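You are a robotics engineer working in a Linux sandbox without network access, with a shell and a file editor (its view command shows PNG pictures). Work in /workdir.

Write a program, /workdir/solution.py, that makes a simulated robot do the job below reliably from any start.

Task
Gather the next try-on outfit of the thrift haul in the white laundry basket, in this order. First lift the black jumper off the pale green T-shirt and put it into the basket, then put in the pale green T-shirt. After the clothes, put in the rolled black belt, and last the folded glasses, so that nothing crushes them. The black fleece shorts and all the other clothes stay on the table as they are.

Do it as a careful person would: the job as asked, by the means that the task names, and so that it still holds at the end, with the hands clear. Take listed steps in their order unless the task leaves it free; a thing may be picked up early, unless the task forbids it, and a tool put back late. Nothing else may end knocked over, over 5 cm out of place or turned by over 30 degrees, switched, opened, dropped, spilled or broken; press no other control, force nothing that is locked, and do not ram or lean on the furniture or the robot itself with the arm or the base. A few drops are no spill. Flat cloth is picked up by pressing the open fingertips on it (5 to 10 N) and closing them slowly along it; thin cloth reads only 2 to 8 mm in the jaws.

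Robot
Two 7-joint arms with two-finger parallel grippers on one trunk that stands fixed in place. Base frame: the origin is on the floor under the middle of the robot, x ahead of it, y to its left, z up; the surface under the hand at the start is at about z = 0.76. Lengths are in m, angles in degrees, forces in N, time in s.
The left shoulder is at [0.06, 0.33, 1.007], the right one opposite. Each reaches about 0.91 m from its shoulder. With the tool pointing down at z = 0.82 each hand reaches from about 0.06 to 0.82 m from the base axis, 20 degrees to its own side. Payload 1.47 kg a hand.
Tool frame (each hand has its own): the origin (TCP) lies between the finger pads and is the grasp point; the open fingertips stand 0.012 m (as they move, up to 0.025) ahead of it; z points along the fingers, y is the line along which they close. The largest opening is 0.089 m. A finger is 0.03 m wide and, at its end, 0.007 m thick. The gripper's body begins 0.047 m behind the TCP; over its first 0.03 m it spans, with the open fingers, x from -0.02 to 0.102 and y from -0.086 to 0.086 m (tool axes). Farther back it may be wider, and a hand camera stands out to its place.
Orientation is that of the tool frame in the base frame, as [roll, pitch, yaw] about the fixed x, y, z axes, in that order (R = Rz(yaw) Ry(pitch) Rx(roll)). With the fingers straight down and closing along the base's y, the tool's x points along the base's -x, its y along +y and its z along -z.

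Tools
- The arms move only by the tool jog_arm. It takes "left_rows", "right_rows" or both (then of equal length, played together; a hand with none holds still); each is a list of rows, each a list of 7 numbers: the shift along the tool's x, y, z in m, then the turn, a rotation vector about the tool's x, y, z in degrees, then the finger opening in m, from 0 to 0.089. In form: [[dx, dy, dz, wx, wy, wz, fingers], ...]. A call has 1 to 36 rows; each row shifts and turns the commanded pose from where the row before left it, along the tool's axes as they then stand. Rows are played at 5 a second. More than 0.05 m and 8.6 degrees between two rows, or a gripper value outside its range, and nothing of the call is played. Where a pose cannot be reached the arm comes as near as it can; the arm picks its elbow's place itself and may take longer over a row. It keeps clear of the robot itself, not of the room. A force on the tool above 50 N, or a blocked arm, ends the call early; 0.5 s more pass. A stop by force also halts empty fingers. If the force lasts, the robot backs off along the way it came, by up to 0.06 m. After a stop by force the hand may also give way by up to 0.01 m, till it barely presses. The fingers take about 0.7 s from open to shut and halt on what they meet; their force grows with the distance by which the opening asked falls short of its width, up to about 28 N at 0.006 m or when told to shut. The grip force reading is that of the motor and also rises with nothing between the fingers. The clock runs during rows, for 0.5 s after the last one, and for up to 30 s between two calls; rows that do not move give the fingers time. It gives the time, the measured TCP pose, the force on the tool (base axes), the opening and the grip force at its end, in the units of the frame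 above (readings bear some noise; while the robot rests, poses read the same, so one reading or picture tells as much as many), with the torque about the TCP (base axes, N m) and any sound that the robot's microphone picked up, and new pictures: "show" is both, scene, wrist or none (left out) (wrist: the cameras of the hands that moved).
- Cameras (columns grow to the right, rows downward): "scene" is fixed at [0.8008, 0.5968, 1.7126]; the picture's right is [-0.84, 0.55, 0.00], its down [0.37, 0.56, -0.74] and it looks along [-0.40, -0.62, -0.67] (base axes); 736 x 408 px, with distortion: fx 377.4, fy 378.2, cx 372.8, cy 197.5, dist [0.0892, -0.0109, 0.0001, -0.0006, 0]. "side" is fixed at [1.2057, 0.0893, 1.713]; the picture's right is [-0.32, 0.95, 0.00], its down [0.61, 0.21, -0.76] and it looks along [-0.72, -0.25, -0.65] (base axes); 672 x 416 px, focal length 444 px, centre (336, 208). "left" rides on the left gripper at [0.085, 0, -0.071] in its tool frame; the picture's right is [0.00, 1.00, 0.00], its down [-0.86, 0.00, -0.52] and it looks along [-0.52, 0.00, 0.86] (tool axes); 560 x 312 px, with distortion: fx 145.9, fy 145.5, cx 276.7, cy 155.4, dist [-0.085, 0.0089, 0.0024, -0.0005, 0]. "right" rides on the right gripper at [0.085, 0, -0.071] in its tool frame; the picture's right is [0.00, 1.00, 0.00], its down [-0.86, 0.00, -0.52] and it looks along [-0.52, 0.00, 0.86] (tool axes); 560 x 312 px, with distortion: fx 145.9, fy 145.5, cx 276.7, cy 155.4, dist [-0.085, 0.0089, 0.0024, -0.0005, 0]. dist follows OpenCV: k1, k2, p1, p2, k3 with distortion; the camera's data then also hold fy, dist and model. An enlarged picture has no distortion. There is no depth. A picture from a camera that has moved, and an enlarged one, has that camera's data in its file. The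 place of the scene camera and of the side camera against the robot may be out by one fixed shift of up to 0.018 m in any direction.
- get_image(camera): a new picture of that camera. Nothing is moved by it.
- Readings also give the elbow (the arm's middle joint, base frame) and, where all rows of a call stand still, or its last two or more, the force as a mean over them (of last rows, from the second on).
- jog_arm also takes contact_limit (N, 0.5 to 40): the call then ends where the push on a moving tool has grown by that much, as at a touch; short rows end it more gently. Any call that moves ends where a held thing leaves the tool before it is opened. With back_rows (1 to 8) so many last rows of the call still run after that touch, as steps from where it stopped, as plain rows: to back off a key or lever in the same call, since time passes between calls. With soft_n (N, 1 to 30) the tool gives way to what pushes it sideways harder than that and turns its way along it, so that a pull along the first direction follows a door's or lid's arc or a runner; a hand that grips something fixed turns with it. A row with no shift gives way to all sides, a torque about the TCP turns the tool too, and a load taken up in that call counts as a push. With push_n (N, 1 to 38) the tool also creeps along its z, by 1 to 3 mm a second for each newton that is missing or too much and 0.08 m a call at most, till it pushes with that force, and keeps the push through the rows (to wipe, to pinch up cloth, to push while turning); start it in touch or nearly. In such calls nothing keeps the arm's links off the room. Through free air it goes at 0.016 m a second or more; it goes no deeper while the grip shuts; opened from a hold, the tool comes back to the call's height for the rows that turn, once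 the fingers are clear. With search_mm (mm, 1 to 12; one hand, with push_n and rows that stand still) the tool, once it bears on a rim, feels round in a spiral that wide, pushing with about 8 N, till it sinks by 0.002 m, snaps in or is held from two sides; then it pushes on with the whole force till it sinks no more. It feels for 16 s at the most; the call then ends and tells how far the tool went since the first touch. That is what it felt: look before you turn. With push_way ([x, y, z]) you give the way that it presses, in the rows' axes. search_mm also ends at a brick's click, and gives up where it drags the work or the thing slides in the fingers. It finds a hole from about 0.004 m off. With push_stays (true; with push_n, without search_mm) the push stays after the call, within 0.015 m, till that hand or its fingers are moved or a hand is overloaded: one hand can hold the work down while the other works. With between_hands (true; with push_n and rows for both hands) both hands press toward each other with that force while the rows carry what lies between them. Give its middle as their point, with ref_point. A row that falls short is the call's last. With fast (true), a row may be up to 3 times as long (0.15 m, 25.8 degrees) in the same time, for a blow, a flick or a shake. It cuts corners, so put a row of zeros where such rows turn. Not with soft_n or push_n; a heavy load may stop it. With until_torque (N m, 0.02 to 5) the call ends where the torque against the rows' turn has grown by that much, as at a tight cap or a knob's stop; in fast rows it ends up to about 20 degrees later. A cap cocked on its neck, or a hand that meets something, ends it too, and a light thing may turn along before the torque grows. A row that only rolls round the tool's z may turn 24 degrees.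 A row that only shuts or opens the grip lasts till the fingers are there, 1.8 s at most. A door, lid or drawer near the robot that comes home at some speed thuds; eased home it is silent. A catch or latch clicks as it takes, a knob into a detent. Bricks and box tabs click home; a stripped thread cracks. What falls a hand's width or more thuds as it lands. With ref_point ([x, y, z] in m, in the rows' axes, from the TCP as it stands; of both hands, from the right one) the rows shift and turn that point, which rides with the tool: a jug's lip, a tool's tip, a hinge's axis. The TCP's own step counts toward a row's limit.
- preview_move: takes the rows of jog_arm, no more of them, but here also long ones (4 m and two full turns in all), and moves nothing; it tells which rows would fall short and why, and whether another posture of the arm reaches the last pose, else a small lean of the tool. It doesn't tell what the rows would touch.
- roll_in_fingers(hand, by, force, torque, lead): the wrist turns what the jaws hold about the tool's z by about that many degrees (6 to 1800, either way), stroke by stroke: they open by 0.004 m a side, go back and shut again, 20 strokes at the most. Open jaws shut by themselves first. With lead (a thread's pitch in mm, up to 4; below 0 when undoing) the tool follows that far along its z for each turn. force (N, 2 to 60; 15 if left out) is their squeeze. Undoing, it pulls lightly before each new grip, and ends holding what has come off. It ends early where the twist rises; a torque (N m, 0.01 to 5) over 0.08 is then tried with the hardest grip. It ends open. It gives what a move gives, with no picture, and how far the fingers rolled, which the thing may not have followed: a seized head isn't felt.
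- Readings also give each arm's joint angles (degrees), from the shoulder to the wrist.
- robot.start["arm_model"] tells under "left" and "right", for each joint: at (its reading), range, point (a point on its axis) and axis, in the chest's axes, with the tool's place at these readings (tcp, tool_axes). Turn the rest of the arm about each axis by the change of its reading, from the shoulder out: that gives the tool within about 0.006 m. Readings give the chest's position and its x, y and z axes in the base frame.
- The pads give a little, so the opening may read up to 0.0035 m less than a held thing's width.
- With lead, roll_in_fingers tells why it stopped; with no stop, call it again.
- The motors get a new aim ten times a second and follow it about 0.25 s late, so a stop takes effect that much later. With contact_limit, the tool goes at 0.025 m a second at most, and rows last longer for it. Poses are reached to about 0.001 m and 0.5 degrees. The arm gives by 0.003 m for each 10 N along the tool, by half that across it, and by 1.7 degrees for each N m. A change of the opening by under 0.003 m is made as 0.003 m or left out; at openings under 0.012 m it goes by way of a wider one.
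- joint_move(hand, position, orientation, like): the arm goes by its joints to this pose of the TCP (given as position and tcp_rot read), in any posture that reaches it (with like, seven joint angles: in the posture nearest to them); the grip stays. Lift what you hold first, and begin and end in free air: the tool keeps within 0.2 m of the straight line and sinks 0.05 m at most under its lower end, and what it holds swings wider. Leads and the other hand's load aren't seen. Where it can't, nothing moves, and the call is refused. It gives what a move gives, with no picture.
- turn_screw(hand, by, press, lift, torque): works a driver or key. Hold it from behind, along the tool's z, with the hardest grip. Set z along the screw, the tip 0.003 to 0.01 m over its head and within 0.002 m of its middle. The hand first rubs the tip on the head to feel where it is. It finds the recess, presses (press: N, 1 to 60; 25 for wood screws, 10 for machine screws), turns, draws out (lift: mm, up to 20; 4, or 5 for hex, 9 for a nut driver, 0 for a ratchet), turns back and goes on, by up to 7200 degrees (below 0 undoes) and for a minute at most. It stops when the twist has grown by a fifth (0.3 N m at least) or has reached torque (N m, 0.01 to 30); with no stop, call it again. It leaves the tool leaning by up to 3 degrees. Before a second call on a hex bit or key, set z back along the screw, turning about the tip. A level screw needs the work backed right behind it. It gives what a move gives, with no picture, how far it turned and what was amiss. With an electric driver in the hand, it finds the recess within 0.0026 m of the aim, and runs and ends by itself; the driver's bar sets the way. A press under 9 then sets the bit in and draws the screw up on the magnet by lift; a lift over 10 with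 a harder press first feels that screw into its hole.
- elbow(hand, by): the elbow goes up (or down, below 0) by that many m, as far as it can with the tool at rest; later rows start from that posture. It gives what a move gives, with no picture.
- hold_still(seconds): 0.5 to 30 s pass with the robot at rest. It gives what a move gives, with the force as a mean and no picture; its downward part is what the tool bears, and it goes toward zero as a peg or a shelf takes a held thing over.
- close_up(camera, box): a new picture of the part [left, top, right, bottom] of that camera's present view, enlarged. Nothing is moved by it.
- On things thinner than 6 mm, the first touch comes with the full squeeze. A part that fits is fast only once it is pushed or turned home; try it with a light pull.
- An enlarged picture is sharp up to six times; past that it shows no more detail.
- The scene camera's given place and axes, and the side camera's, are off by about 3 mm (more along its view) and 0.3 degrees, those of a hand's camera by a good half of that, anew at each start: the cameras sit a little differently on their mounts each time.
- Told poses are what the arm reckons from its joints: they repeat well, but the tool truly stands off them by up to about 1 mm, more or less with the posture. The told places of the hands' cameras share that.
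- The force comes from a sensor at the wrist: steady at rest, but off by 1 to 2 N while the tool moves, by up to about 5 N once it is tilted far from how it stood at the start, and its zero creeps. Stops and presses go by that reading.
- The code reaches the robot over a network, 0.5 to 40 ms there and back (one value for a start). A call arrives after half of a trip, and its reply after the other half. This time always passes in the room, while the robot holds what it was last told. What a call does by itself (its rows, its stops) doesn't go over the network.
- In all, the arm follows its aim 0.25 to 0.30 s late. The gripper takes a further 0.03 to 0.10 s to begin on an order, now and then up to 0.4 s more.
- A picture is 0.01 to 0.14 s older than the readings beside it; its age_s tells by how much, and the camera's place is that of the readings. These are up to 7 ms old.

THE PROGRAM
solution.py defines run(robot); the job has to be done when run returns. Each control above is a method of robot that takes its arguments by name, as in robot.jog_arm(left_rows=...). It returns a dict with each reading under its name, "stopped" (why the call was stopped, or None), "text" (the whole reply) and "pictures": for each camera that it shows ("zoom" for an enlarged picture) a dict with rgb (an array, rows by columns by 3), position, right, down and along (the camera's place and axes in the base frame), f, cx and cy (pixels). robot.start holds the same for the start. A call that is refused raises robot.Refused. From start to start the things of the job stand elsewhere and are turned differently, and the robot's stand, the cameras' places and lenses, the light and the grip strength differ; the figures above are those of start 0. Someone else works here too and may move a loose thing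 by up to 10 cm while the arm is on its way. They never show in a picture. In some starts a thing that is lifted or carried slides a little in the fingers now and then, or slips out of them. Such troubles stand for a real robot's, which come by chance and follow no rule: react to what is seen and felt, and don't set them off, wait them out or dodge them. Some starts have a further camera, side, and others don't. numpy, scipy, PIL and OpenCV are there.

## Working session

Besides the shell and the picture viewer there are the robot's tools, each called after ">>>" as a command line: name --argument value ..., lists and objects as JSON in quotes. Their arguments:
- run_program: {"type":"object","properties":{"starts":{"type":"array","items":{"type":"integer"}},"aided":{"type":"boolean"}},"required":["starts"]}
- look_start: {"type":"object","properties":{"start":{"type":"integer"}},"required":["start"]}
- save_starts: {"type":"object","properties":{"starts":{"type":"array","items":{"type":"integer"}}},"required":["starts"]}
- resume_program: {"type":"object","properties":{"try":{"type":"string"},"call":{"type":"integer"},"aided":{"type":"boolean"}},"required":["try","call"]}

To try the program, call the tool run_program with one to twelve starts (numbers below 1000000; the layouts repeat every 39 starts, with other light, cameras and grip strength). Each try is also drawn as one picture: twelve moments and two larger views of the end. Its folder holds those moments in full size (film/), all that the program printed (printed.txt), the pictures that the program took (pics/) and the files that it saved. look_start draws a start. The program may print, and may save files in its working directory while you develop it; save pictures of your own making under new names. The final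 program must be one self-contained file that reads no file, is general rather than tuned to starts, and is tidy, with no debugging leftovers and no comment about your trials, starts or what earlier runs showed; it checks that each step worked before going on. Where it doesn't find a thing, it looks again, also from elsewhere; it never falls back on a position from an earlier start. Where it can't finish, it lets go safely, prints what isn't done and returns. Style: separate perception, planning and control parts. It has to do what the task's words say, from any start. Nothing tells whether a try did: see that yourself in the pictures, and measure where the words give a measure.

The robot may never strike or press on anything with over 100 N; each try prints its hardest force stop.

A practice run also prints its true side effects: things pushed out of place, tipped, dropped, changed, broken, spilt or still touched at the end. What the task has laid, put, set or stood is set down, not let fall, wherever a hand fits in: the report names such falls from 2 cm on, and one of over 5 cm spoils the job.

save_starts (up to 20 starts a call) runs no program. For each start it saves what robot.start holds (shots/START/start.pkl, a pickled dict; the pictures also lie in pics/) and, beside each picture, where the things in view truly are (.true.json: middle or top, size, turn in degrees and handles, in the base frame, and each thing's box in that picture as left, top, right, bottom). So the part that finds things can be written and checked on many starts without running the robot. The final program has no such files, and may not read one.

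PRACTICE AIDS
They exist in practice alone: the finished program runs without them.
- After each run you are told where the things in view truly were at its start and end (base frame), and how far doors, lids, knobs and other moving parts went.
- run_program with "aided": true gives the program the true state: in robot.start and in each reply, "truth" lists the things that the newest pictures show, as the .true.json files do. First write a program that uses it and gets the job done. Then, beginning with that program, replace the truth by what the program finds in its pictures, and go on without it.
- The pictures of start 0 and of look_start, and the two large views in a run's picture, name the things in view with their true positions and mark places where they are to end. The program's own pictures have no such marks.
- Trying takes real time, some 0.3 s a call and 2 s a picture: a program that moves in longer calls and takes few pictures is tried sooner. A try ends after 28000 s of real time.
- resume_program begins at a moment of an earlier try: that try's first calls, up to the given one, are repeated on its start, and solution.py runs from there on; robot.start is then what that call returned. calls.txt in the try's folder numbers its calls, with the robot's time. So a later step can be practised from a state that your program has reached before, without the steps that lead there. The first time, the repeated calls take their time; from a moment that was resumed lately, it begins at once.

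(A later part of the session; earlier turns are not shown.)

```bash
cd /workdir; cat > /tmp/a.py <<'E'
import pickle, json, numpy as np
s=pickle.load(open('shots/0/start.pkl','rb'))
for k,v in s.items():
    if k=='pictures':
        for c,p in v.items(): print(c,{a:(b.shape if a=='rgb' else b) for a,b in p.items()})
    else: print(k,v)
import glob,os
for i in range(40):
    if not os.path.exists(f'shots/{i}'): continue
    th={}
    for f in glob.glob(f'shots/{i}/pics/*.true.json'):
        for t in json.load(open(f))['things']: th[t['name']]=t
    s=pickle.load(open(f'shots/{i}/start.pkl','rb'))
    print(i, list(s['pictures']), s['left_position'], s['right_position'], s['chest position'])
    for n,t in sorted(th.items()):
        print('    ',n,t['centre'],t.get('size'),t.get('yaw'),t.get('top_z'),t.get('foot_top_z'),t.get('corners'))
E
python3 /tmp/a.py
```

```text
stopped None
text clock: 0.0
left_position: [0.3104, 0.2374, 1.2944]
left_tcp_rot: [-179.8, 0.0, 179.8]
left_wrist_force: [0.0, 0.0, 0.0]
left_ft_torque: [0.0, 0.0, 0.0]
left_opening: 0.0888
left_grasp_force: 0.1
left_joint angles: [80.4, -29.8, -29.7, 80.1, -17.3, 124.9, -136.3]
left_elbow: [0.0679, 0.4392, 1.284]
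right_position: [0.317, -0.0456, 1.2711]
right_tcp_rot: [-180.0, -0.2, 179.9]
right_wrist_force: [0.0, 0.0, 0.0]
right_ft_torque: [0.0, 0.0, 0.0]
right_opening: 0.0888
right_grasp_force: 0.0
right_joint angles: [32.9, -4.4, 13.4, 69.3, 1.4, 115.2, -133.1]
right_elbow: [0.0771, -0.3038, 1.303]
chest position: [0.0, 0.0001, 1.007]
chest axes: [[1.0, 0.0004, 0.0], [-0.0004, 1.0, 0.0], [0.0, 0.0, 1.0]]
clock 0.0
left_position [0.3104, 0.2374, 1.2944]
left_tcp_rot [-179.8, 0.0, 179.8]
left_wrist_force [0.0, 0.0, 0.0]
left_ft_torque [0.0, 0.0, 0.0]
left_opening 0.0888
left_grasp_force 0.1
left_joint angles [80.4, -29.8, -29.7, 80.1, -17.3, 124.9, -136.3]
left_elbow [0.0679, 0.4392, 1.284]
right_position [0.317, -0.0456, 1.2711]
right_tcp_rot [-180.0, -0.2, 179.9]
right_wrist_force [0.0, 0.0, 0.0]
right_ft_torque [0.0, 0.0, 0.0]
right_opening 0.0888
right_grasp_force 0.0
right_joint angles [32.9, -4.4, 13.4, 69.3, 1.4, 115.2, -133.1]
right_elbow [0.0771, -0.3038, 1.303]
chest position [0.0, 0.0001, 1.007]
chest axes [[1.0, 0.0004, 0.0], [-0.0004, 1.0, 0.0], [0.0, 0.0, 1.0]]
scene {'position': array([0.8008, 0.5968, 1.7126]), 'right': array([-0.838 ,  0.5456,  0.    ]), 'down': array([ 0.3658,  0.5619, -0.742 ]), 'along': array([-0.4048, -0.6218, -0.6705]), 'f': 377.4, 'cx': 372.8, 'cy': 197.5, 'fy': 378.2, 'dist': array([ 0.0892, -0.0109,  0.0001, -0.0006,  0.    ]), 'model': 'radial', 'age_s': 0.069, 'rgb': (408, 736, 3)}
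right {'position': array([ 0.2326, -0.0455,  1.3419]), 'right': array([-2.e-04,  1.e+00,  4.e-04]), 'down': array([ 0.8571, -0.    ,  0.5151]), 'along': array([ 5.151e-01,  4.000e-04, -8.571e-01]), 'f': 145.9, 'cx': 276.7, 'cy': 155.4, 'fy': 145.5, 'dist': array([-0.085 ,  0.0089,  0.0024, -0.0005,  0.    ]), 'model': 'radial', 'age_s': 0.028, 'rgb': (312, 560, 3)}
left {'position': array([0.2256, 0.2387, 1.365 ]), 'right': array([ 0.0022,  1.    , -0.0031]), 'down': array([ 8.554e-01, -3.000e-04,  5.179e-01]), 'along': array([ 0.5179, -0.0037, -0.8554]), 'f': 145.9, 'cx': 276.7, 'cy': 155.4, 'fy': 145.5, 'dist': array([-0.085 ,  0.0089,  0.0024, -0.0005,  0.    ]), 'model': 'radial', 'age_s': 0.026, 'rgb': (312, 560, 3)}
side {'position': array([1.2057, 0.0893, 1.713 ]), 'right': array([-0.3249,  0.9457,  0.    ]), 'down': array([ 0.6146,  0.2112, -0.76  ]), 'along': array([-0.7188, -0.2469, -0.6499]), 'f': 444.3, 'cx': 336.0, 'cy': 208.0, 'age_s': 0.082, 'rgb': (416, 672, 3)}
arm_model {'left': {'at': [80.35, -29.76, -29.69, 80.12, -17.31, 124.94, -136.34], 'range': [[-175.0, 175.0], [-116.0, 118.0], [-175.0, 175.0], [-3.0, 181.0], [-175.0, 175.0], [-95.0, 178.0], [-175.0, 175.0]], 'point': [[0.06, 0.33, 0.0], [0.06, 0.33, 0.0], [0.0356, 0.4734, 0.2544], [0.0679, 0.4387, 0.277], [0.2559, 0.2908, 0.5341], [0.2559, 0.2908, 0.5341], [0.3106, 0.2379, 0.4372]], 'axis': [[0.0, 0.0, -1.0], [0.9859, 0.1676, 0.0], [0.0832, -0.4894, -0.8681], [0.7843, 0.5695, -0.2459], [-0.5913, 0.5666, -0.5738], [0.6931, 0.7209, -0.0023], [0.0006, 0.0026, 1.0]], 'slides': [False, False, False, False, False, False, False], 'tcp': [0.3105, 0.2375, 0.2874], 'tool_axes': [[-1.0, 0.0036, 0.0006], [0.0036, 1.0, -0.0026], [-0.0006, -0.0026, -1.0]]}, 'right': {'at': [32.86, -4.44, 13.44, 69.28, 1.35, 115.17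, -133.07], 'range': [[-175.0, 175.0], [-116.0, 118.0], [-175.0, 175.0], [-3.0, 181.0], [-175.0, 175.0], [-95.0, 178.0], [-175.0, 175.0]], 'point': [[0.06, -0.33, 0.0], [0.06, -0.33, 0.0], [0.0409, -0.3423, 0.2921], [0.0771, -0.3044, 0.2961], [0.2661, -0.1012, 0.5112], [0.2661, -0.1012, 0.5112], [0.3177, -0.0457, 0.414]], 'axis': [[0.0, 0.0, 1.0], [-0.5427, 0.84, 0.0], [-0.0651, -0.042, 0.997], [-0.7225, 0.6912, -0.018], [0.6208, 0.6599, 0.4232], [-0.7295, 0.684, 0.0034], [-0.0041, 0.0007, -1.0]], 'slides': [False, False, False, False, False, False, False], 'tcp': [0.3171, -0.0456, 0.2642], 'tool_axes': [[-1.0, 0.0016, 0.0041], [0.0016, 1.0, 0.0006], [-0.0041, 0.0007, -1.0]]}}
0 ['scene', 'right', 'left', 'side'] [0.3104, 0.2374, 1.2944] [0.317, -0.0456, 1.2711] [0.0, 0.0001, 1.007]
     black jumper [0.657, 0.122, 0.787] None None 0.83 None [[0.438, 0.056, 0.796], [0.866, 0.019, 0.776], [0.854, 0.242, 0.763], [0.49, 0.271, 0.794]]
     folded glasses [0.373, 0.366, 0.781] [0.138, 0.05, 0.041] 166.0 None [0.76, 0.801] None
     laundry basket [0.44, -0.367, 0.895] [0.58, 0.39, 0.27] 105.0 None [0.76, 1.03] None
     pale green T-shirt [0.609, 0.18, 0.769] None None 0.798 None [[0.49, 0.3, 0.771], [0.486, 0.063, 0.768], [0.762, 0.118, 0.762], [0.747, 0.321, 0.762]]
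     rolled belt [0.33, 0.101, 0.779] [0.124, 0.086, 0.038] 90.0 None [0.759, 0.798] None
1 ['scene', 'right', 'left', 'side'] [0.3873, 0.0564, 1.221] [0.237, -0.2152, 1.3438] [0.0001, 0.0, 1.007]
     black jumper [0.657, -0.078, 0.787] None None 0.83 None [[0.438, -0.144, 0.796], [0.866, -0.181, 0.776], [0.854, 0.042, 0.763], [0.49, 0.071, 0.794]]
     folded glasses [0.307, 0.162, 0.781] [0.138, 0.05, 0.041] 175.0 None [0.76, 0.801] None
     laundry basket [0.465, -0.676, 0.895] [0.58, 0.39, 0.27] 2.0 None [0.76, 1.03] None
     pale green T-shirt [0.609, -0.02, 0.769] None None 0.798 None [[0.49, 0.1, 0.771], [0.486, -0.137, 0.768], [0.762, -0.082, 0.762], [0.747, 0.121, 0.762]]
     rolled belt [0.323, -0.114, 0.779] [0.124, 0.086, 0.038] -177.0 None [0.759, 0.798] None
2 ['scene', 'right', 'left', 'side'] [0.2871, 0.1424, 1.2994] [0.3665, -0.1378, 1.2209] [-0.0001, -0.0, 1.0069]
     black jumper [0.757, 0.122, 0.787] None None 0.83 None [[0.538, 0.056, 0.796], [0.966, 0.019, 0.776], [0.954, 0.241, 0.763], [0.59, 0.271, 0.794]]
     folded glasses [0.436, 0.339, 0.781] [0.138, 0.05, 0.041] 129.0 None [0.76, 0.801] None
     laundry basket [0.65, -0.398, 0.895] [0.58, 0.39, 0.27] 89.0 None [0.76, 1.03] None
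     pale green T-shirt [0.709, 0.18, 0.769] None None 0.798 None [[0.59, 0.3, 0.771], [0.586, 0.062, 0.768], [0.862, 0.118, 0.762], [0.847, 0.321, 0.762]]
     rolled belt [0.437, 0.04, 0.779] [0.124, 0.086, 0.038] -158.0 None [0.759, 0.798] None
3 ['scene', 'right', 'left', 'side'] [0.344, 0.1877, 1.2204] [0.2997, -0.1127, 1.2896] [-0.0001, -0.0002, 1.007]
     black jumper [0.657, 0.122, 0.787] None None 0.83 None [[0.438, 0.056, 0.796], [0.866, 0.019, 0.776], [0.854, 0.242, 0.763], [0.49, 0.271, 0.794]]
     folded glasses [0.485, 0.394, 0.781] [0.138, 0.05, 0.041] -53.0 None [0.76, 0.801] None
     laundry basket [0.494, -0.391, 0.895] [0.58, 0.39, 0.27] -11.0 None [0.76, 1.03] None
     pale green T-shirt [0.609, 0.18, 0.769] None None 0.798 None [[0.49, 0.3, 0.771], [0.486, 0.063, 0.768], [0.762, 0.118, 0.762], [0.747, 0.321, 0.762]]
     rolled belt [0.36, -0.021, 0.779] [0.124, 0.086, 0.038] -106.0 None [0.759, 0.798] None
4 ['scene', 'right', 'left', 'side'] [0.3024, 0.249, 1.2595] [0.3196, -0.0281, 1.221] [-0.0001, 0.0001, 1.007]
     black jumper [0.607, 0.222, 0.787] None None 0.83 None [[0.388, 0.156, 0.796], [0.816, 0.119, 0.776], [0.804, 0.341, 0.763], [0.44, 0.371, 0.794]]
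     folded glasses [0.363, 0.508, 0.781] [0.138, 0.05, 0.041] 135.0 None [0.76, 0.801] None
     laundry basket [0.391, -0.423, 0.895] [0.58, 0.39, 0.27] -86.0 None [0.76, 1.03] None
     pale green T-shirt [0.559, 0.28, 0.769] None None 0.798 None [[0.44, 0.4, 0.771], [0.436, 0.162, 0.768], [0.712, 0.218, 0.762], [0.697, 0.421, 0.762]]
     rolled belt [0.253, 0.048, 0.779] [0.124, 0.086, 0.038] -81.0 None [0.759, 0.798] None
5 ['scene', 'right', 'left', 'side'] [0.3319, 0.2081, 1.2608] [0.3778, -0.1021, 1.2212] [-0.0, 0.0, 1.007]
     black jumper [0.657, 0.122, 0.787] None None 0.83 None [[0.438, 0.056, 0.796], [0.866, 0.019, 0.776], [0.854, 0.241, 0.763], [0.49, 0.271, 0.794]]
     folded glasses [0.526, 0.403, 0.781] [0.138, 0.05, 0.041] 146.0 None [0.76, 0.801] None
     laundry basket [0.459, -0.409, 0.895] [0.58, 0.39, 0.27] 105.0 None [0.76, 1.03] None
     pale green T-shirt [0.609, 0.18, 0.769] None None 0.798 None [[0.49, 0.3, 0.771], [0.486, 0.062, 0.768], [0.762, 0.118, 0.762], [0.747, 0.321, 0.762]]
     rolled belt [0.328, 0.059, 0.779] [0.124, 0.086, 0.038] -137.0 None [0.759, 0.798] None
6 ['scene', 'right', 'left', 'side'] [0.3627, 0.1482, 1.2594] [0.2953, -0.1252, 1.2674] [-0.0001, 0.0001, 1.0069]
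     black jumper [0.607, 0.072, 0.787] None None 0.83 None [[0.388, 0.006, 0.796], [0.816, -0.031, 0.776], [0.804, 0.191, 0.763], [0.44, 0.221, 0.794]]
     folded glasses [0.396, 0.345, 0.781] [0.138, 0.05, 0.041] 96.0 None [0.76, 0.801] None
     laundry basket [0.394, -0.392, 0.895] [0.58, 0.39, 0.27] -99.0 None [0.76, 1.03] None
     pale green T-shirt [0.559, 0.13, 0.769] None None 0.798 None [[0.44, 0.25, 0.771], [0.436, 0.012, 0.768], [0.712, 0.068, 0.762], [0.697, 0.271, 0.762]]
     rolled belt [0.283, 0.036, 0.779] [0.124, 0.086, 0.038] 142.0 None [0.759, 0.798] None
7 ['scene', 'right', 'left', 'side'] [0.3029, 0.248, 1.2568] [0.3878, -0.0532, 1.2655] [0.0, 0.0001, 1.0071]
     black jumper [0.607, 0.122, 0.787] None None 0.83 None [[0.388, 0.056, 0.796], [0.816, 0.019, 0.776], [0.804, 0.241, 0.763], [0.44, 0.271, 0.794]]
     folded glasses [0.342, 0.384, 0.781] [0.138, 0.05, 0.041] -65.0 None [0.76, 0.801] None
     laundry basket [0.448, -0.303, 0.895] [0.58, 0.39, 0.27] 176.0 None [0.76, 1.03] None
     pale green T-shirt [0.559, 0.18, 0.769] None None 0.798 None [[0.44, 0.3, 0.771], [0.436, 0.062, 0.768], [0.712, 0.118, 0.762], [0.697, 0.321, 0.762]]
     rolled belt [0.286, 0.115, 0.779] [0.124, 0.086, 0.038] 11.0 None [0.759, 0.798] None
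8 ['scene', 'right', 'left', 'side'] [0.3469, 0.1818, 1.2642] [0.3164, -0.051, 1.2208] [-0.0, 0.0001, 1.007]
     black jumper [0.657, 0.122, 0.787] None None 0.83 None [[0.438, 0.056, 0.796], [0.866, 0.019, 0.776], [0.854, 0.242, 0.763], [0.49, 0.271, 0.794]]
     folded glasses [0.308, 0.372, 0.781] [0.138, 0.05, 0.041] -155.0 None [0.76, 0.801] None
     laundry basket [0.648, -0.363, 0.895] [0.58, 0.39, 0.27] 135.0 None [0.76, 1.03] None
     pale green T-shirt [0.609, 0.18, 0.769] None None 0.798 None [[0.49, 0.3, 0.771], [0.486, 0.063, 0.768], [0.762, 0.118, 0.762], [0.747, 0.321, 0.762]]
     rolled belt [0.329, 0.121, 0.779] [0.124, 0.086, 0.038] -167.0 None [0.759, 0.798] None
9 ['scene', 'right', 'left', 'side'] [0.3565, 0.1641, 1.2535] [0.3696, -0.1291, 1.2211] [-0.0001, -0.0, 1.007]
     black jumper [0.657, 0.122, 0.787] None None 0.83 None [[0.438, 0.056, 0.796], [0.866, 0.019, 0.776], [0.854, 0.242, 0.763], [0.49, 0.271, 0.794]]
     folded glasses [0.318, 0.26, 0.781] [0.138, 0.05, 0.041] -108.0 None [0.76, 0.801] None
     laundry basket [0.527, -0.415, 0.895] [0.58, 0.39, 0.27] -98.0 None [0.76, 1.03] None
     pale green T-shirt [0.609, 0.18, 0.769] None None 0.798 None [[0.49, 0.3, 0.771], [0.486, 0.063, 0.768], [0.762, 0.118, 0.762], [0.747, 0.321, 0.762]]
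     rolled belt [0.313, 0.078, 0.779] [0.124, 0.086, 0.038] -143.0 None [0.759, 0.798] None
10 ['scene', 'right', 'left', 'side'] [0.2502, 0.1995, 1.3217] [0.3877, -0.0541, 1.2215] [-0.0001, 0.0002, 1.007]
     black jumper [0.657, 0.222, 0.787] None None 0.83 None [[0.438, 0.156, 0.796], [0.866, 0.119, 0.776], [0.854, 0.342, 0.763], [0.49, 0.371, 0.794]]
     folded glasses [0.393, 0.42, 0.781] [0.138, 0.05, 0.041] 14.0 None [0.76, 0.801] None
     laundry basket [0.507, -0.215, 0.895] [0.58, 0.39, 0.27] 7.0 None [0.76, 1.03] None
     pale green T-shirt [0.609, 0.28, 0.769] None None 0.798 None [[0.49, 0.4, 0.771], [0.486, 0.163, 0.768], [0.762, 0.218, 0.762], [0.747, 0.421, 0.762]]
     rolled belt [0.305, 0.182, 0.779] [0.124, 0.086, 0.038] -74.0 None [0.759, 0.798] None
11 ['scene', 'right', 'left', 'side'] [0.2811, 0.272, 1.2759] [0.3188, -0.0293, 1.2209] [-0.0001, -0.0001, 1.007]
     black jumper [0.657, 0.222, 0.787] None None 0.83 None [[0.438, 0.156, 0.796], [0.866, 0.119, 0.776], [0.854, 0.342, 0.763], [0.49, 0.371, 0.794]]
     folded glasses [0.324, 0.429, 0.781] [0.138, 0.05, 0.041] -87.0 None [0.76, 0.801] None
     laundry basket [0.471, -0.316, 0.895] [0.58, 0.39, 0.27] -6.0 None [0.76, 1.03] None
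     pale green T-shirt [0.609, 0.28, 0.769] None None 0.798 None [[0.49, 0.4, 0.771], [0.486, 0.163, 0.768], [0.762, 0.218, 0.762], [0.747, 0.421, 0.762]]
     rolled belt [0.306, 0.207, 0.779] [0.124, 0.086, 0.038] -33.0 None [0.759, 0.798] None
12 ['scene', 'right', 'left', 'side'] [0.2216, 0.2309, 1.3189] [0.3197, -0.0225, 1.221] [0.0001, -0.0001, 1.0072]
     black jumper [0.607, 0.172, 0.787] None None 0.83 None [[0.388, 0.106, 0.796], [0.816, 0.069, 0.776], [0.804, 0.291, 0.763], [0.44, 0.321, 0.794]]
     folded glasses [0.268, 0.431, 0.781] [0.138, 0.05, 0.041] -43.0 None [0.76, 0.801] None
     laundry basket [0.404, -0.321, 0.895] [0.58, 0.39, 0.27] -71.0 None [0.76, 1.03] None
     pale green T-shirt [0.559, 0.23, 0.769] None None 0.798 None [[0.44, 0.35, 0.771], [0.436, 0.112, 0.768], [0.712, 0.168, 0.762], [0.697, 0.371, 0.762]]
     rolled belt [0.267, 0.187, 0.779] [0.124, 0.086, 0.038] 172.0 None [0.759, 0.798] None
13 ['scene', 'right', 'left', 'side'] [0.2957, 0.2564, 1.2503] [0.3198, -0.0317, 1.2208] [0.0, -0.0001, 1.007]
     black jumper [0.607, 0.222, 0.787] None None 0.83 None [[0.388, 0.156, 0.796], [0.816, 0.119, 0.776], [0.804, 0.341, 0.763], [0.44, 0.371, 0.794]]
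     folded glasses [0.343, 0.454, 0.781] [0.138, 0.05, 0.041] -12.0 None [0.76, 0.801] None
     laundry basket [0.369, -0.242, 0.895] [0.58, 0.39, 0.27] -86.0 None [0.76, 1.03] None
     pale green T-shirt [0.559, 0.28, 0.769] None None 0.798 None [[0.44, 0.4, 0.771], [0.436, 0.162, 0.768], [0.712, 0.218, 0.762], [0.697, 0.421, 0.762]]
     rolled belt [0.243, 0.142, 0.779] [0.124, 0.086, 0.038] 96.0 None [0.759, 0.798] None
14 ['scene', 'right', 'left', 'side'] [0.2937, 0.2588, 1.303] [0.3185, -0.0333, 1.2214] [-0.0002, 0.0, 1.007]
     black jumper [0.607, 0.172, 0.787] None None 0.83 None [[0.388, 0.106, 0.796], [0.816, 0.069, 0.776], [0.804, 0.292, 0.763], [0.44, 0.321, 0.794]]
     folded glasses [0.308, 0.444, 0.781] [0.138, 0.05, 0.041] 91.0 None [0.76, 0.801] None
     laundry basket [0.516, -0.313, 0.895] [0.58, 0.39, 0.27] -170.0 None [0.76, 1.03] None
     pale green T-shirt [0.559, 0.23, 0.769] None None 0.798 None [[0.44, 0.35, 0.771], [0.436, 0.113, 0.768], [0.712, 0.168, 0.762], [0.697, 0.371, 0.762]]
     rolled belt [0.259, 0.106, 0.779] [0.124, 0.086, 0.038] 113.0 None [0.759, 0.798] None
15 ['scene', 'right', 'left', 'side'] [0.3155, 0.2325, 1.2718] [0.3197, -0.0198, 1.2208] [0.0002, 0.0001, 1.007]
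     black jumper [0.607, 0.172, 0.787] None None 0.83 None [[0.388, 0.106, 0.796], [0.816, 0.069, 0.776], [0.804, 0.291, 0.763], [0.44, 0.321, 0.794]]
     folded glasses [0.514, 0.422, 0.781] [0.138, 0.05, 0.041] 164.0 None [0.76, 0.801] None
< truncated lines 139-151 >
...ry basket [0.438, -0.268, 0.895] [0.58, 0.39, 0.27] -173.0 None [0.76, 1.03] None
     pale green T-shirt [0.559, 0.23, 0.769] None None 0.798 None [[0.44, 0.35, 0.771], [0.436, 0.112, 0.768], [0.712, 0.168, 0.762], [0.697, 0.371, 0.762]]
     rolled belt [0.293, 0.15, 0.779] [0.124, 0.086, 0.038] 86.0 None [0.759, 0.798] None
18 ['scene', 'right', 'left', 'side'] [0.3169, 0.2297, 1.2531] [0.3178, -0.0399, 1.2592] [-0.0, -0.0002, 1.0069]
     black jumper [0.657, 0.172, 0.787] None None 0.83 None [[0.438, 0.106, 0.796], [0.866, 0.069, 0.776], [0.854, 0.292, 0.763], [0.49, 0.321, 0.794]]
     folded glasses [0.328, 0.307, 0.781] [0.138, 0.05, 0.041] 161.0 None [0.76, 0.801] None
     laundry basket [0.47, -0.373, 0.895] [0.58, 0.39, 0.27] 104.0 None [0.76, 1.03] None
     pale green T-shirt [0.609, 0.23, 0.769] None None 0.798 None [[0.49, 0.35, 0.771], [0.486, 0.113, 0.768], [0.762, 0.168, 0.762], [0.747, 0.371, 0.762]]
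     rolled belt [0.298, 0.105, 0.779] [0.124, 0.086, 0.038] 95.0 None [0.759, 0.798] None
19 ['scene', 'right', 'left', 'side'] [0.3316, 0.2082, 1.2425] [0.3092, -0.0848, 1.2576] [-0.0, -0.0001, 1.0068]
     black jumper [0.607, 0.172, 0.787] None None 0.83 None [[0.388, 0.106, 0.796], [0.816, 0.069, 0.776], [0.804, 0.292, 0.763], [0.44, 0.321, 0.794]]
     folded glasses [0.25, 0.389, 0.781] [0.138, 0.05, 0.041] 44.0 None [0.76, 0.801] None
     laundry basket [0.452, -0.394, 0.895] [0.58, 0.39, 0.27] -78.0 None [0.76, 1.03] None
     pale green T-shirt [0.559, 0.23, 0.769] None None 0.798 None [[0.44, 0.35, 0.771], [0.436, 0.113, 0.768], [0.712, 0.168, 0.762], [0.697, 0.371, 0.762]]
     rolled belt [0.288, 0.017, 0.779] [0.124, 0.086, 0.038] -28.0 None [0.759, 0.798] None
20 ['scene', 'right', 'left', 'side'] [0.2439, 0.2072, 1.3299] [0.316, -0.0522, 1.2216] [-0.0002, -0.0002, 1.007]
     black jumper [0.607, 0.172, 0.787] None None 0.83 None [[0.388, 0.106, 0.796], [0.816, 0.069, 0.776], [0.804, 0.291, 0.763], [0.44, 0.321, 0.794]]
     folded glasses [0.309, 0.281, 0.781] [0.138, 0.05, 0.041] 67.0 None [0.76, 0.801] None
     laundry basket [0.45, -0.281, 0.895] [0.58, 0.39, 0.27] -7.0 None [0.76, 1.03] None
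     pale green T-shirt [0.559, 0.23, 0.769] None None 0.798 None [[0.44, 0.35, 0.771], [0.436, 0.112, 0.768], [0.712, 0.168, 0.762], [0.697, 0.371, 0.762]]
     rolled belt [0.258, 0.123, 0.779] [0.124, 0.086, 0.038] 33.0 None [0.759, 0.798] None
21 ['scene', 'right', 'left', 'side'] [0.3151, 0.4267, 1.26] [0.3204, 0.0027, 1.2211] [-0.0002, -0.0001, 1.007]
     black jumper [0.607, 0.222, 0.787] None None 0.83 None [[0.388, 0.156, 0.796], [0.816, 0.119, 0.776], [0.804, 0.341, 0.763], [0.44, 0.371, 0.794]]
     folded glasses [0.312, 0.456, 0.781] [0.138, 0.05, 0.041] 119.0 None [0.76, 0.801] None
     laundry basket [0.388, -0.265, 0.895] [0.58, 0.39, 0.27] 92.0 None [0.76, 1.03] None
     pale green T-shirt [0.559, 0.28, 0.769] None None 0.798 None [[0.44, 0.4, 0.771], [0.436, 0.162, 0.768], [0.712, 0.218, 0.762], [0.697, 0.421, 0.762]]
     rolled belt [0.247, 0.323, 0.779] [0.124, 0.086, 0.038] 177.0 None [0.759, 0.798] None
22 ['scene', 'right', 'left', 'side'] [0.284, 0.1481, 1.2821] [0.3145, -0.0614, 1.2504] [-0.0, 0.0001, 1.0068]
     black jumper [0.657, 0.172, 0.787] None None 0.83 None [[0.438, 0.106, 0.796], [0.866, 0.069, 0.776], [0.854, 0.292, 0.763], [0.49, 0.321, 0.794]]
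     folded glasses [0.468, 0.428, 0.781] [0.138, 0.05, 0.041] 10.0 None [0.76, 0.801] None
     laundry basket [0.425, -0.425, 0.895] [0.58, 0.39, 0.27] -99.0 None [0.76, 1.03] None
     pale green T-shirt [0.609, 0.23, 0.769] None None 0.798 None [[0.49, 0.35, 0.771], [0.486, 0.113, 0.768], [0.762, 0.168, 0.762], [0.747, 0.371, 0.762]]
     rolled belt [0.395, -0.019, 0.779] [0.124, 0.086, 0.038] -88.0 None [0.759, 0.798] None
23 ['scene', 'right', 'left', 'side'] [0.3407, 0.1938, 1.2201] [0.2973, -0.1199, 1.3068] [-0.0002, 0.0, 1.007]
     black jumper [0.607, 0.122, 0.787] None None 0.83 None [[0.388, 0.056, 0.796], [0.816, 0.019, 0.776], [0.804, 0.241, 0.763], [0.44, 0.271, 0.794]]
     folded glasses [0.285, 0.223, 0.781] [0.138, 0.05, 0.041] 84.0 None [0.76, 0.801] None
     laundry basket [0.39, -0.412, 0.895] [0.58, 0.39, 0.27] -97.0 None [0.76, 1.03] None
     pale green T-shirt [0.559, 0.18, 0.769] None None 0.798 None [[0.44, 0.3, 0.771], [0.436, 0.062, 0.768], [0.712, 0.118, 0.762], [0.697, 0.321, 0.762]]
     rolled belt [0.298, 0.06, 0.779] [0.124, 0.086, 0.038] 13.0 None [0.759, 0.798] None
24 ['scene', 'right', 'left', 'side'] [0.296, 0.2565, 1.2646] [0.3775, -0.1049, 1.2204] [0.0001, -0.0001, 1.0072]
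     black jumper [0.607, 0.222, 0.787] None None 0.83 None [[0.388, 0.156, 0.796], [0.816, 0.119, 0.776], [0.804, 0.341, 0.763], [0.44, 0.371, 0.794]]
     folded glasses [0.325, 0.366, 0.781] [0.138, 0.05, 0.041] -104.0 None [0.76, 0.801] None
     laundry basket [0.395, -0.414, 0.895] [0.58, 0.39, 0.27] 84.0 None [0.76, 1.03] None
     pale green T-shirt [0.559, 0.28, 0.769] None None 0.798 None [[0.44, 0.4, 0.771], [0.436, 0.162, 0.768], [0.712, 0.218, 0.762], [0.697, 0.421, 0.762]]
     rolled belt [0.371, 0.01, 0.779] [0.124, 0.086, 0.038] -76.0 None [0.759, 0.798] None
25 ['scene', 'right', 'left', 'side'] [0.2564, 0.1919, 1.3007] [0.3204, -0.0064, 1.2212] [0.0, -0.0001, 1.0071]
     black jumper [0.607, 0.172, 0.787] None None 0.83 None [[0.388, 0.106, 0.796], [0.816, 0.069, 0.776], [0.804, 0.291, 0.763], [0.44, 0.321, 0.794]]
     folded glasses [0.241, 0.345, 0.781] [0.138, 0.05, 0.041] -86.0 None [0.76, 0.801] None
     laundry basket [0.523, -0.283, 0.895] [0.58, 0.39, 0.27] -175.0 None [0.76, 1.03] None
     pale green T-shirt [0.559, 0.23, 0.769] None None 0.798 None [[0.44, 0.35, 0.771], [0.436, 0.112, 0.768], [0.712, 0.168, 0.762], [0.697, 0.371, 0.762]]
     rolled belt [0.245, 0.185, 0.779] [0.124, 0.086, 0.038] 1.0 None [0.759, 0.798] None
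26 ['scene', 'right', 'left', 'side'] [0.3083, 0.0878, 1.2856] [0.3466, -0.1823, 1.2217] [0.0001, -0.0001, 1.0071]
     black jumper [0.757, 0.022, 0.787] None None 0.83 None [[0.538, -0.044, 0.796], [0.966, -0.081, 0.776], [0.954, 0.142, 0.763], [0.59, 0.171, 0.794]]
     folded glasses [0.412, 0.174, 0.781] [0.138, 0.05, 0.041] 44.0 None [0.76, 0.801] None
     laundry basket [0.632, -0.579, 0.895] [0.58, 0.39, 0.27] -98.0 None [0.76, 1.03] None
     pale green T-shirt [0.709, 0.081, 0.769] None None 0.798 None [[0.59, 0.2, 0.771], [0.586, -0.037, 0.768], [0.862, 0.018, 0.762], [0.847, 0.221, 0.762]]
     rolled belt [0.418, -0.054, 0.779] [0.124, 0.086, 0.038] -4.0 None [0.759, 0.798] None
27 ['scene', 'right', 'left', 'side'] [0.3568, 0.1601, 1.2499] [0.3117, -0.0751, 1.2646] [0.0001, -0.0, 1.0069]
     black jumper [0.657, 0.122, 0.787] None None 0.83 None [[0.438, 0.056, 0.796], [0.866, 0.019, 0.776], [0.854, 0.241, 0.763], [0.49, 0.271, 0.794]]
     folded glasses [0.321, 0.346, 0.781] [0.138, 0.05, 0.041] -55.0 None [0.76, 0.801] None
     laundry basket [0.455, -0.355, 0.895] [0.58, 0.39, 0.27] 97.0 None [0.76, 1.03] None
     pale green T-shirt [0.609, 0.18, 0.769] None None 0.798 None [[0.49, 0.3, 0.771], [0.486, 0.062, 0.768], [0.762, 0.118, 0.762], [0.747, 0.321, 0.762]]
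     rolled belt [0.322, 0.039, 0.779] [0.124, 0.086, 0.038] 156.0 None [0.759, 0.798] None
28 ['scene', 'right', 'left', 'side'] [0.3825, 0.0852, 1.2211] [0.3191, -0.2271, 1.221] [0.0001, -0.0001, 1.0071]
     black jumper [0.707, -0.028, 0.787] None None 0.83 None [[0.488, -0.094, 0.796], [0.916, -0.131, 0.776], [0.904, 0.091, 0.763], [0.54, 0.121, 0.794]]
     folded glasses [0.384, 0.274, 0.781] [0.138, 0.05, 0.041] -7.0 None [0.76, 0.801] None
     laundry basket [0.526, -0.666, 0.895] [0.58, 0.39, 0.27] 95.0 None [0.76, 1.03] None
     pale green T-shirt [0.659, 0.03, 0.769] None None 0.798 None [[0.54, 0.15, 0.771], [0.536, -0.088, 0.768], [0.812, -0.032, 0.762], [0.797, 0.171, 0.762]]
     rolled belt [0.363, -0.159, 0.779] [0.124, 0.086, 0.038] 161.0 None [0.759, 0.798] None
29 ['scene', 'right', 'left', 'side'] [0.235, 0.218, 1.3196] [0.316, -0.0541, 1.2207] [-0.0, 0.0, 1.007]
     black jumper [0.657, 0.222, 0.787] None None 0.83 None [[0.438, 0.156, 0.796], [0.866, 0.119, 0.776], [0.854, 0.341, 0.763], [0.49, 0.371, 0.794]]
     folded glasses [0.278, 0.441, 0.781] [0.138, 0.05, 0.041] 90.0 None [0.76, 0.801] None
     laundry basket [0.48, -0.302, 0.895] [0.58, 0.39, 0.27] 176.0 None [0.76, 1.03] None
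     pale green T-shirt [0.609, 0.28, 0.769] None None 0.798 None [[0.49, 0.4, 0.771], [0.486, 0.162, 0.768], [0.762, 0.218, 0.762], [0.747, 0.421, 0.762]]
     rolled belt [0.364, 0.151, 0.779] [0.124, 0.086, 0.038] 87.0 None [0.759, 0.798] None
30 ['scene', 'right', 'left', 'side'] [0.2749, 0.2785, 1.2487] [0.3195, -0.0246, 1.2211] [0.0001, 0.0001, 1.0069]
     black jumper [0.607, 0.172, 0.787] None None 0.83 None [[0.388, 0.106, 0.796], [0.816, 0.069, 0.776], [0.804, 0.291, 0.763], [0.44, 0.321, 0.794]]
     folded glasses [0.302, 0.423, 0.781] [0.138, 0.05, 0.041] -27.0 None [0.76, 0.801] None
     laundry basket [0.401, -0.346, 0.895] [0.58, 0.39, 0.27] 85.0 None [0.76, 1.03] None
     pale green T-shirt [0.559, 0.23, 0.769] None None 0.798 None [[0.44, 0.35, 0.771], [0.436, 0.112, 0.768], [0.712, 0.168, 0.762], [0.697, 0.371, 0.762]]
     rolled belt [0.259, 0.202, 0.779] [0.124, 0.086, 0.038] 72.0 None [0.759, 0.798] None
32 ['scene', 'right', 'left', 'side'] [0.3403, 0.1939, 1.2557] [0.3063, -0.0933, 1.2945] [-0.0, 0.0001, 1.0068]
     black jumper [0.607, 0.072, 0.787] None None 0.83 None [[0.388, 0.006, 0.796], [0.816, -0.031, 0.776], [0.804, 0.191, 0.763], [0.44, 0.221, 0.794]]
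     folded glasses [0.385, 0.307, 0.781] [0.138, 0.05, 0.041] -177.0 None [0.76, 0.801] None
     laundry basket [0.376, -0.4, 0.895] [0.58, 0.39, 0.27] 85.0 None [0.76, 1.03] None
     pale green T-shirt [0.559, 0.13, 0.769] None None 0.798 None [[0.44, 0.25, 0.771], [0.436, 0.012, 0.768], [0.712, 0.068, 0.762], [0.697, 0.271, 0.762]]
     rolled belt [0.239, 0.007, 0.779] [0.124, 0.086, 0.038] -93.0 None [0.759, 0.798] None
33 ['scene', 'right', 'left', 'side'] [0.2639, 0.1823, 1.3054] [0.3816, -0.0871, 1.2212] [-0.0, -0.0001, 1.0069]
     black jumper [0.607, 0.172, 0.787] None None 0.83 None [[0.388, 0.106, 0.796], [0.816, 0.069, 0.776], [0.804, 0.292, 0.763], [0.44, 0.321, 0.794]]
     folded glasses [0.265, 0.215, 0.781] [0.138, 0.05, 0.041] 63.0 None [0.76, 0.801] None
     laundry basket [0.455, -0.321, 0.895] [0.58, 0.39, 0.27] 174.0 None [0.76, 1.03] None
     pale green T-shirt [0.559, 0.23, 0.769] None None 0.798 None [[0.44, 0.35, 0.771], [0.436, 0.113, 0.768], [0.712, 0.168, 0.762], [0.697, 0.371, 0.762]]
     rolled belt [0.25, 0.074, 0.779] [0.124, 0.086, 0.038] 175.0 None [0.759, 0.798] None
34 ['scene', 'right', 'left', 'side'] [0.2606, 0.2923, 1.2847] [0.3175, -0.0361, 1.2213] [0.0002, 0.0, 1.007]
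     black jumper [0.607, 0.222, 0.787] None None 0.83 None [[0.388, 0.156, 0.796], [0.816, 0.119, 0.776], [0.804, 0.342, 0.763], [0.44, 0.371, 0.794]]
     folded glasses [0.31, 0.448, 0.781] [0.138, 0.05, 0.041] 130.0 None [0.76, 0.801] None
     laundry basket [0.508, -0.266, 0.895] [0.58, 0.39, 0.27] -179.0 None [0.76, 1.03] None
     pale green T-shirt [0.559, 0.28, 0.769] None None 0.798 None [[0.44, 0.4, 0.771], [0.436, 0.163, 0.768], [0.712, 0.218, 0.762], [0.697, 0.421, 0.762]]
     rolled belt [0.311, 0.197, 0.779] [0.124, 0.086, 0.038] 97.0 None [0.759, 0.798] None
35 ['scene', 'right', 'left', 'side'] [0.2407, 0.2112, 1.3331] [0.3191, -0.0253, 1.2208] [-0.0002, 0.0001, 1.007]
     black jumper [0.657, 0.222, 0.787] None None 0.83 None [[0.438, 0.156, 0.796], [0.866, 0.119, 0.776], [0.854, 0.341, 0.763], [0.49, 0.371, 0.794]]
     folded glasses [0.519, 0.503, 0.781] [0.138, 0.05, 0.041] -46.0 None [0.76, 0.801] None
     laundry basket [0.496, -0.339, 0.895] [0.58, 0.39, 0.27] 175.0 None [0.76, 1.03] None
     pale green T-shirt [0.609, 0.28, 0.769] None None 0.798 None [[0.49, 0.4, 0.771], [0.486, 0.162, 0.768], [0.762, 0.218, 0.762], [0.747, 0.421, 0.762]]
     rolled belt [0.301, 0.315, 0.779] [0.124, 0.086, 0.038] -90.0 None [0.759, 0.798] None
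36 ['scene', 'right', 'left', 'side'] [0.2384, 0.2127, 1.3336] [0.3196, -0.0224, 1.2213] [-0.0001, 0.0, 1.0072]
     black jumper [0.607, 0.172, 0.787] None None 0.83 None [[0.388, 0.106, 0.796], [0.816, 0.069, 0.776], [0.804, 0.291, 0.763], [0.44, 0.321, 0.794]]
     folded glasses [0.281, 0.424, 0.781] [0.138, 0.05, 0.041] -64.0 None [0.76, 0.801] None
     laundry basket [0.541, -0.302, 0.895] [0.58, 0.39, 0.27] 176.0 None [0.76, 1.03] None
     pale green T-shirt [0.559, 0.23, 0.769] None None 0.798 None [[0.44, 0.35, 0.771], [0.436, 0.112, 0.768], [0.712, 0.168, 0.762], [0.697, 0.371, 0.762]]
     rolled belt [0.252, 0.12, 0.779] [0.124, 0.086, 0.038] -14.0 None [0.759, 0.799] None
37 ['scene', 'right', 'left', 'side'] [0.3735, 0.1175, 1.2212] [0.3145, -0.2334, 1.2628] [0.0, 0.0, 1.0071]
     black jumper [0.607, -0.028, 0.787] None None 0.83 None [[0.388, -0.094, 0.796], [0.816, -0.131, 0.776], [0.804, 0.092, 0.763], [0.44, 0.121, 0.794]]
     folded glasses [0.355, 0.199, 0.781] [0.138, 0.05, 0.041] 78.0 None [0.76, 0.801] None
     laundry basket [0.416, -0.666, 0.895] [0.58, 0.39, 0.27] -98.0 None [0.76, 1.03] None
     pale green T-shirt [0.559, 0.03, 0.769] None None 0.798 None [[0.44, 0.15, 0.771], [0.436, -0.087, 0.768], [0.712, -0.032, 0.762], [0.697, 0.171, 0.762]]
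     rolled belt [0.277, 0.056, 0.779] [0.124, 0.086, 0.038] -166.0 None [0.759, 0.798] None
38 ['scene', 'right', 'left', 'side'] [0.2947, 0.1261, 1.2918] [0.359, -0.1559, 1.2211] [-0.0, 0.0001, 1.007]
     black jumper [0.807, 0.072, 0.787] None None 0.83 None [[0.588, 0.006, 0.796], [1.016, -0.031, 0.776], [1.004, 0.192, 0.763], [0.64, 0.221, 0.794]]
     folded glasses [0.488, 0.306, 0.781] [0.138, 0.05, 0.041] -54.0 None [0.76, 0.801] None
     laundry basket [0.736, -0.414, 0.895] [0.58, 0.39, 0.27] -3.0 None [0.76, 1.03] None
     pale green T-shirt [0.759, 0.131, 0.769] None None 0.798 None [[0.64, 0.25, 0.771], [0.636, 0.013, 0.768], [0.912, 0.068, 0.762], [0.897, 0.271, 0.762]]
     rolled belt [0.472, -0.011, 0.779] [0.124, 0.086, 0.038] -176.0 None [0.759, 0.798] None
39 ['scene', 'right', 'left', 'side'] [0.2787, 0.158, 1.2977] [0.307, -0.0916, 1.2549] [-0.0, 0.0001, 1.0071]
     black jumper [0.657, 0.122, 0.787] None None 0.83 None [[0.438, 0.056, 0.796], [0.866, 0.019, 0.776], [0.854, 0.241, 0.763], [0.49, 0.271, 0.794]]
     folded glasses [0.373, 0.366, 0.781] [0.138, 0.05, 0.041] 166.0 None [0.76, 0.801] None
     laundry basket [0.44, -0.367, 0.895] [0.58, 0.39, 0.27] 105.0 None [0.76, 1.03] None
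     pale green T-shirt [0.609, 0.18, 0.769] None None 0.798 None [[0.49, 0.3, 0.771], [0.486, 0.062, 0.768], [0.762, 0.118, 0.762], [0.747, 0.321, 0.762]]
     rolled belt [0.33, 0.1, 0.779] [0.124, 0.086, 0.038] 90.0 None [0.759, 0.798] None
```

```bash
cd /workdir; mkdir -p dev out; cat > dev/mont.py <<'E'
import sys, cv2, numpy as np, os
def mont(ims, cols, path):
    h=max(i.shape[0] for i in ims); w=max(i.shape[1] for i in ims)
    rows=(len(ims)+cols-1)//cols
    M=np.zeros((rows*h,cols*w,3),np.uint8)
    for k,i in enumerate(ims):
        if i.ndim==2: i=np.dstack([i]*3)
        M[k//cols*h:k//cols*h+i.shape[0],k%cols*w:k%cols*w+i.shape[1]]=i
    cv2.imwrite(path,M)
def lab(im,t):
    im=im.copy(); cv2.putText(im,str(t),(4,16),0,0.55,(0,0,0),3); cv2.putText(im,str(t),(4,16),0,0.55,(0,255,255),1); return im
E
python3 - <<'E'
import sys; sys.path.insert(0,'dev')
from mont import *
for cam in ['scene','side']:
    ims=[lab(cv2.resize(cv2.imread(f'shots/{i}/pics/000_{cam}.png'),None,fx=.66,fy=.66,interpolation=cv2.INTER_AREA),i) for i in [0,1,2,3,4,7,8,10,13,21,26,38]]
    mont(ims,3,f'out/m_{cam}.png')
import pickle
for i in range(40):
    if i==31: continue
    s=pickle.load(open(f'shots/{i}/start.pkl','rb'))
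    print(i,[ (c,np.round(p['position'],2).tolist(),p['f']) for c,p in s['pictures'].items() if c in('scene','side')], s['left']['f'], s['right']['f'])
E
```

```text
Traceback (most recent call last):
  File "<stdin>", line 10, in <module>
KeyError: 'left'
```

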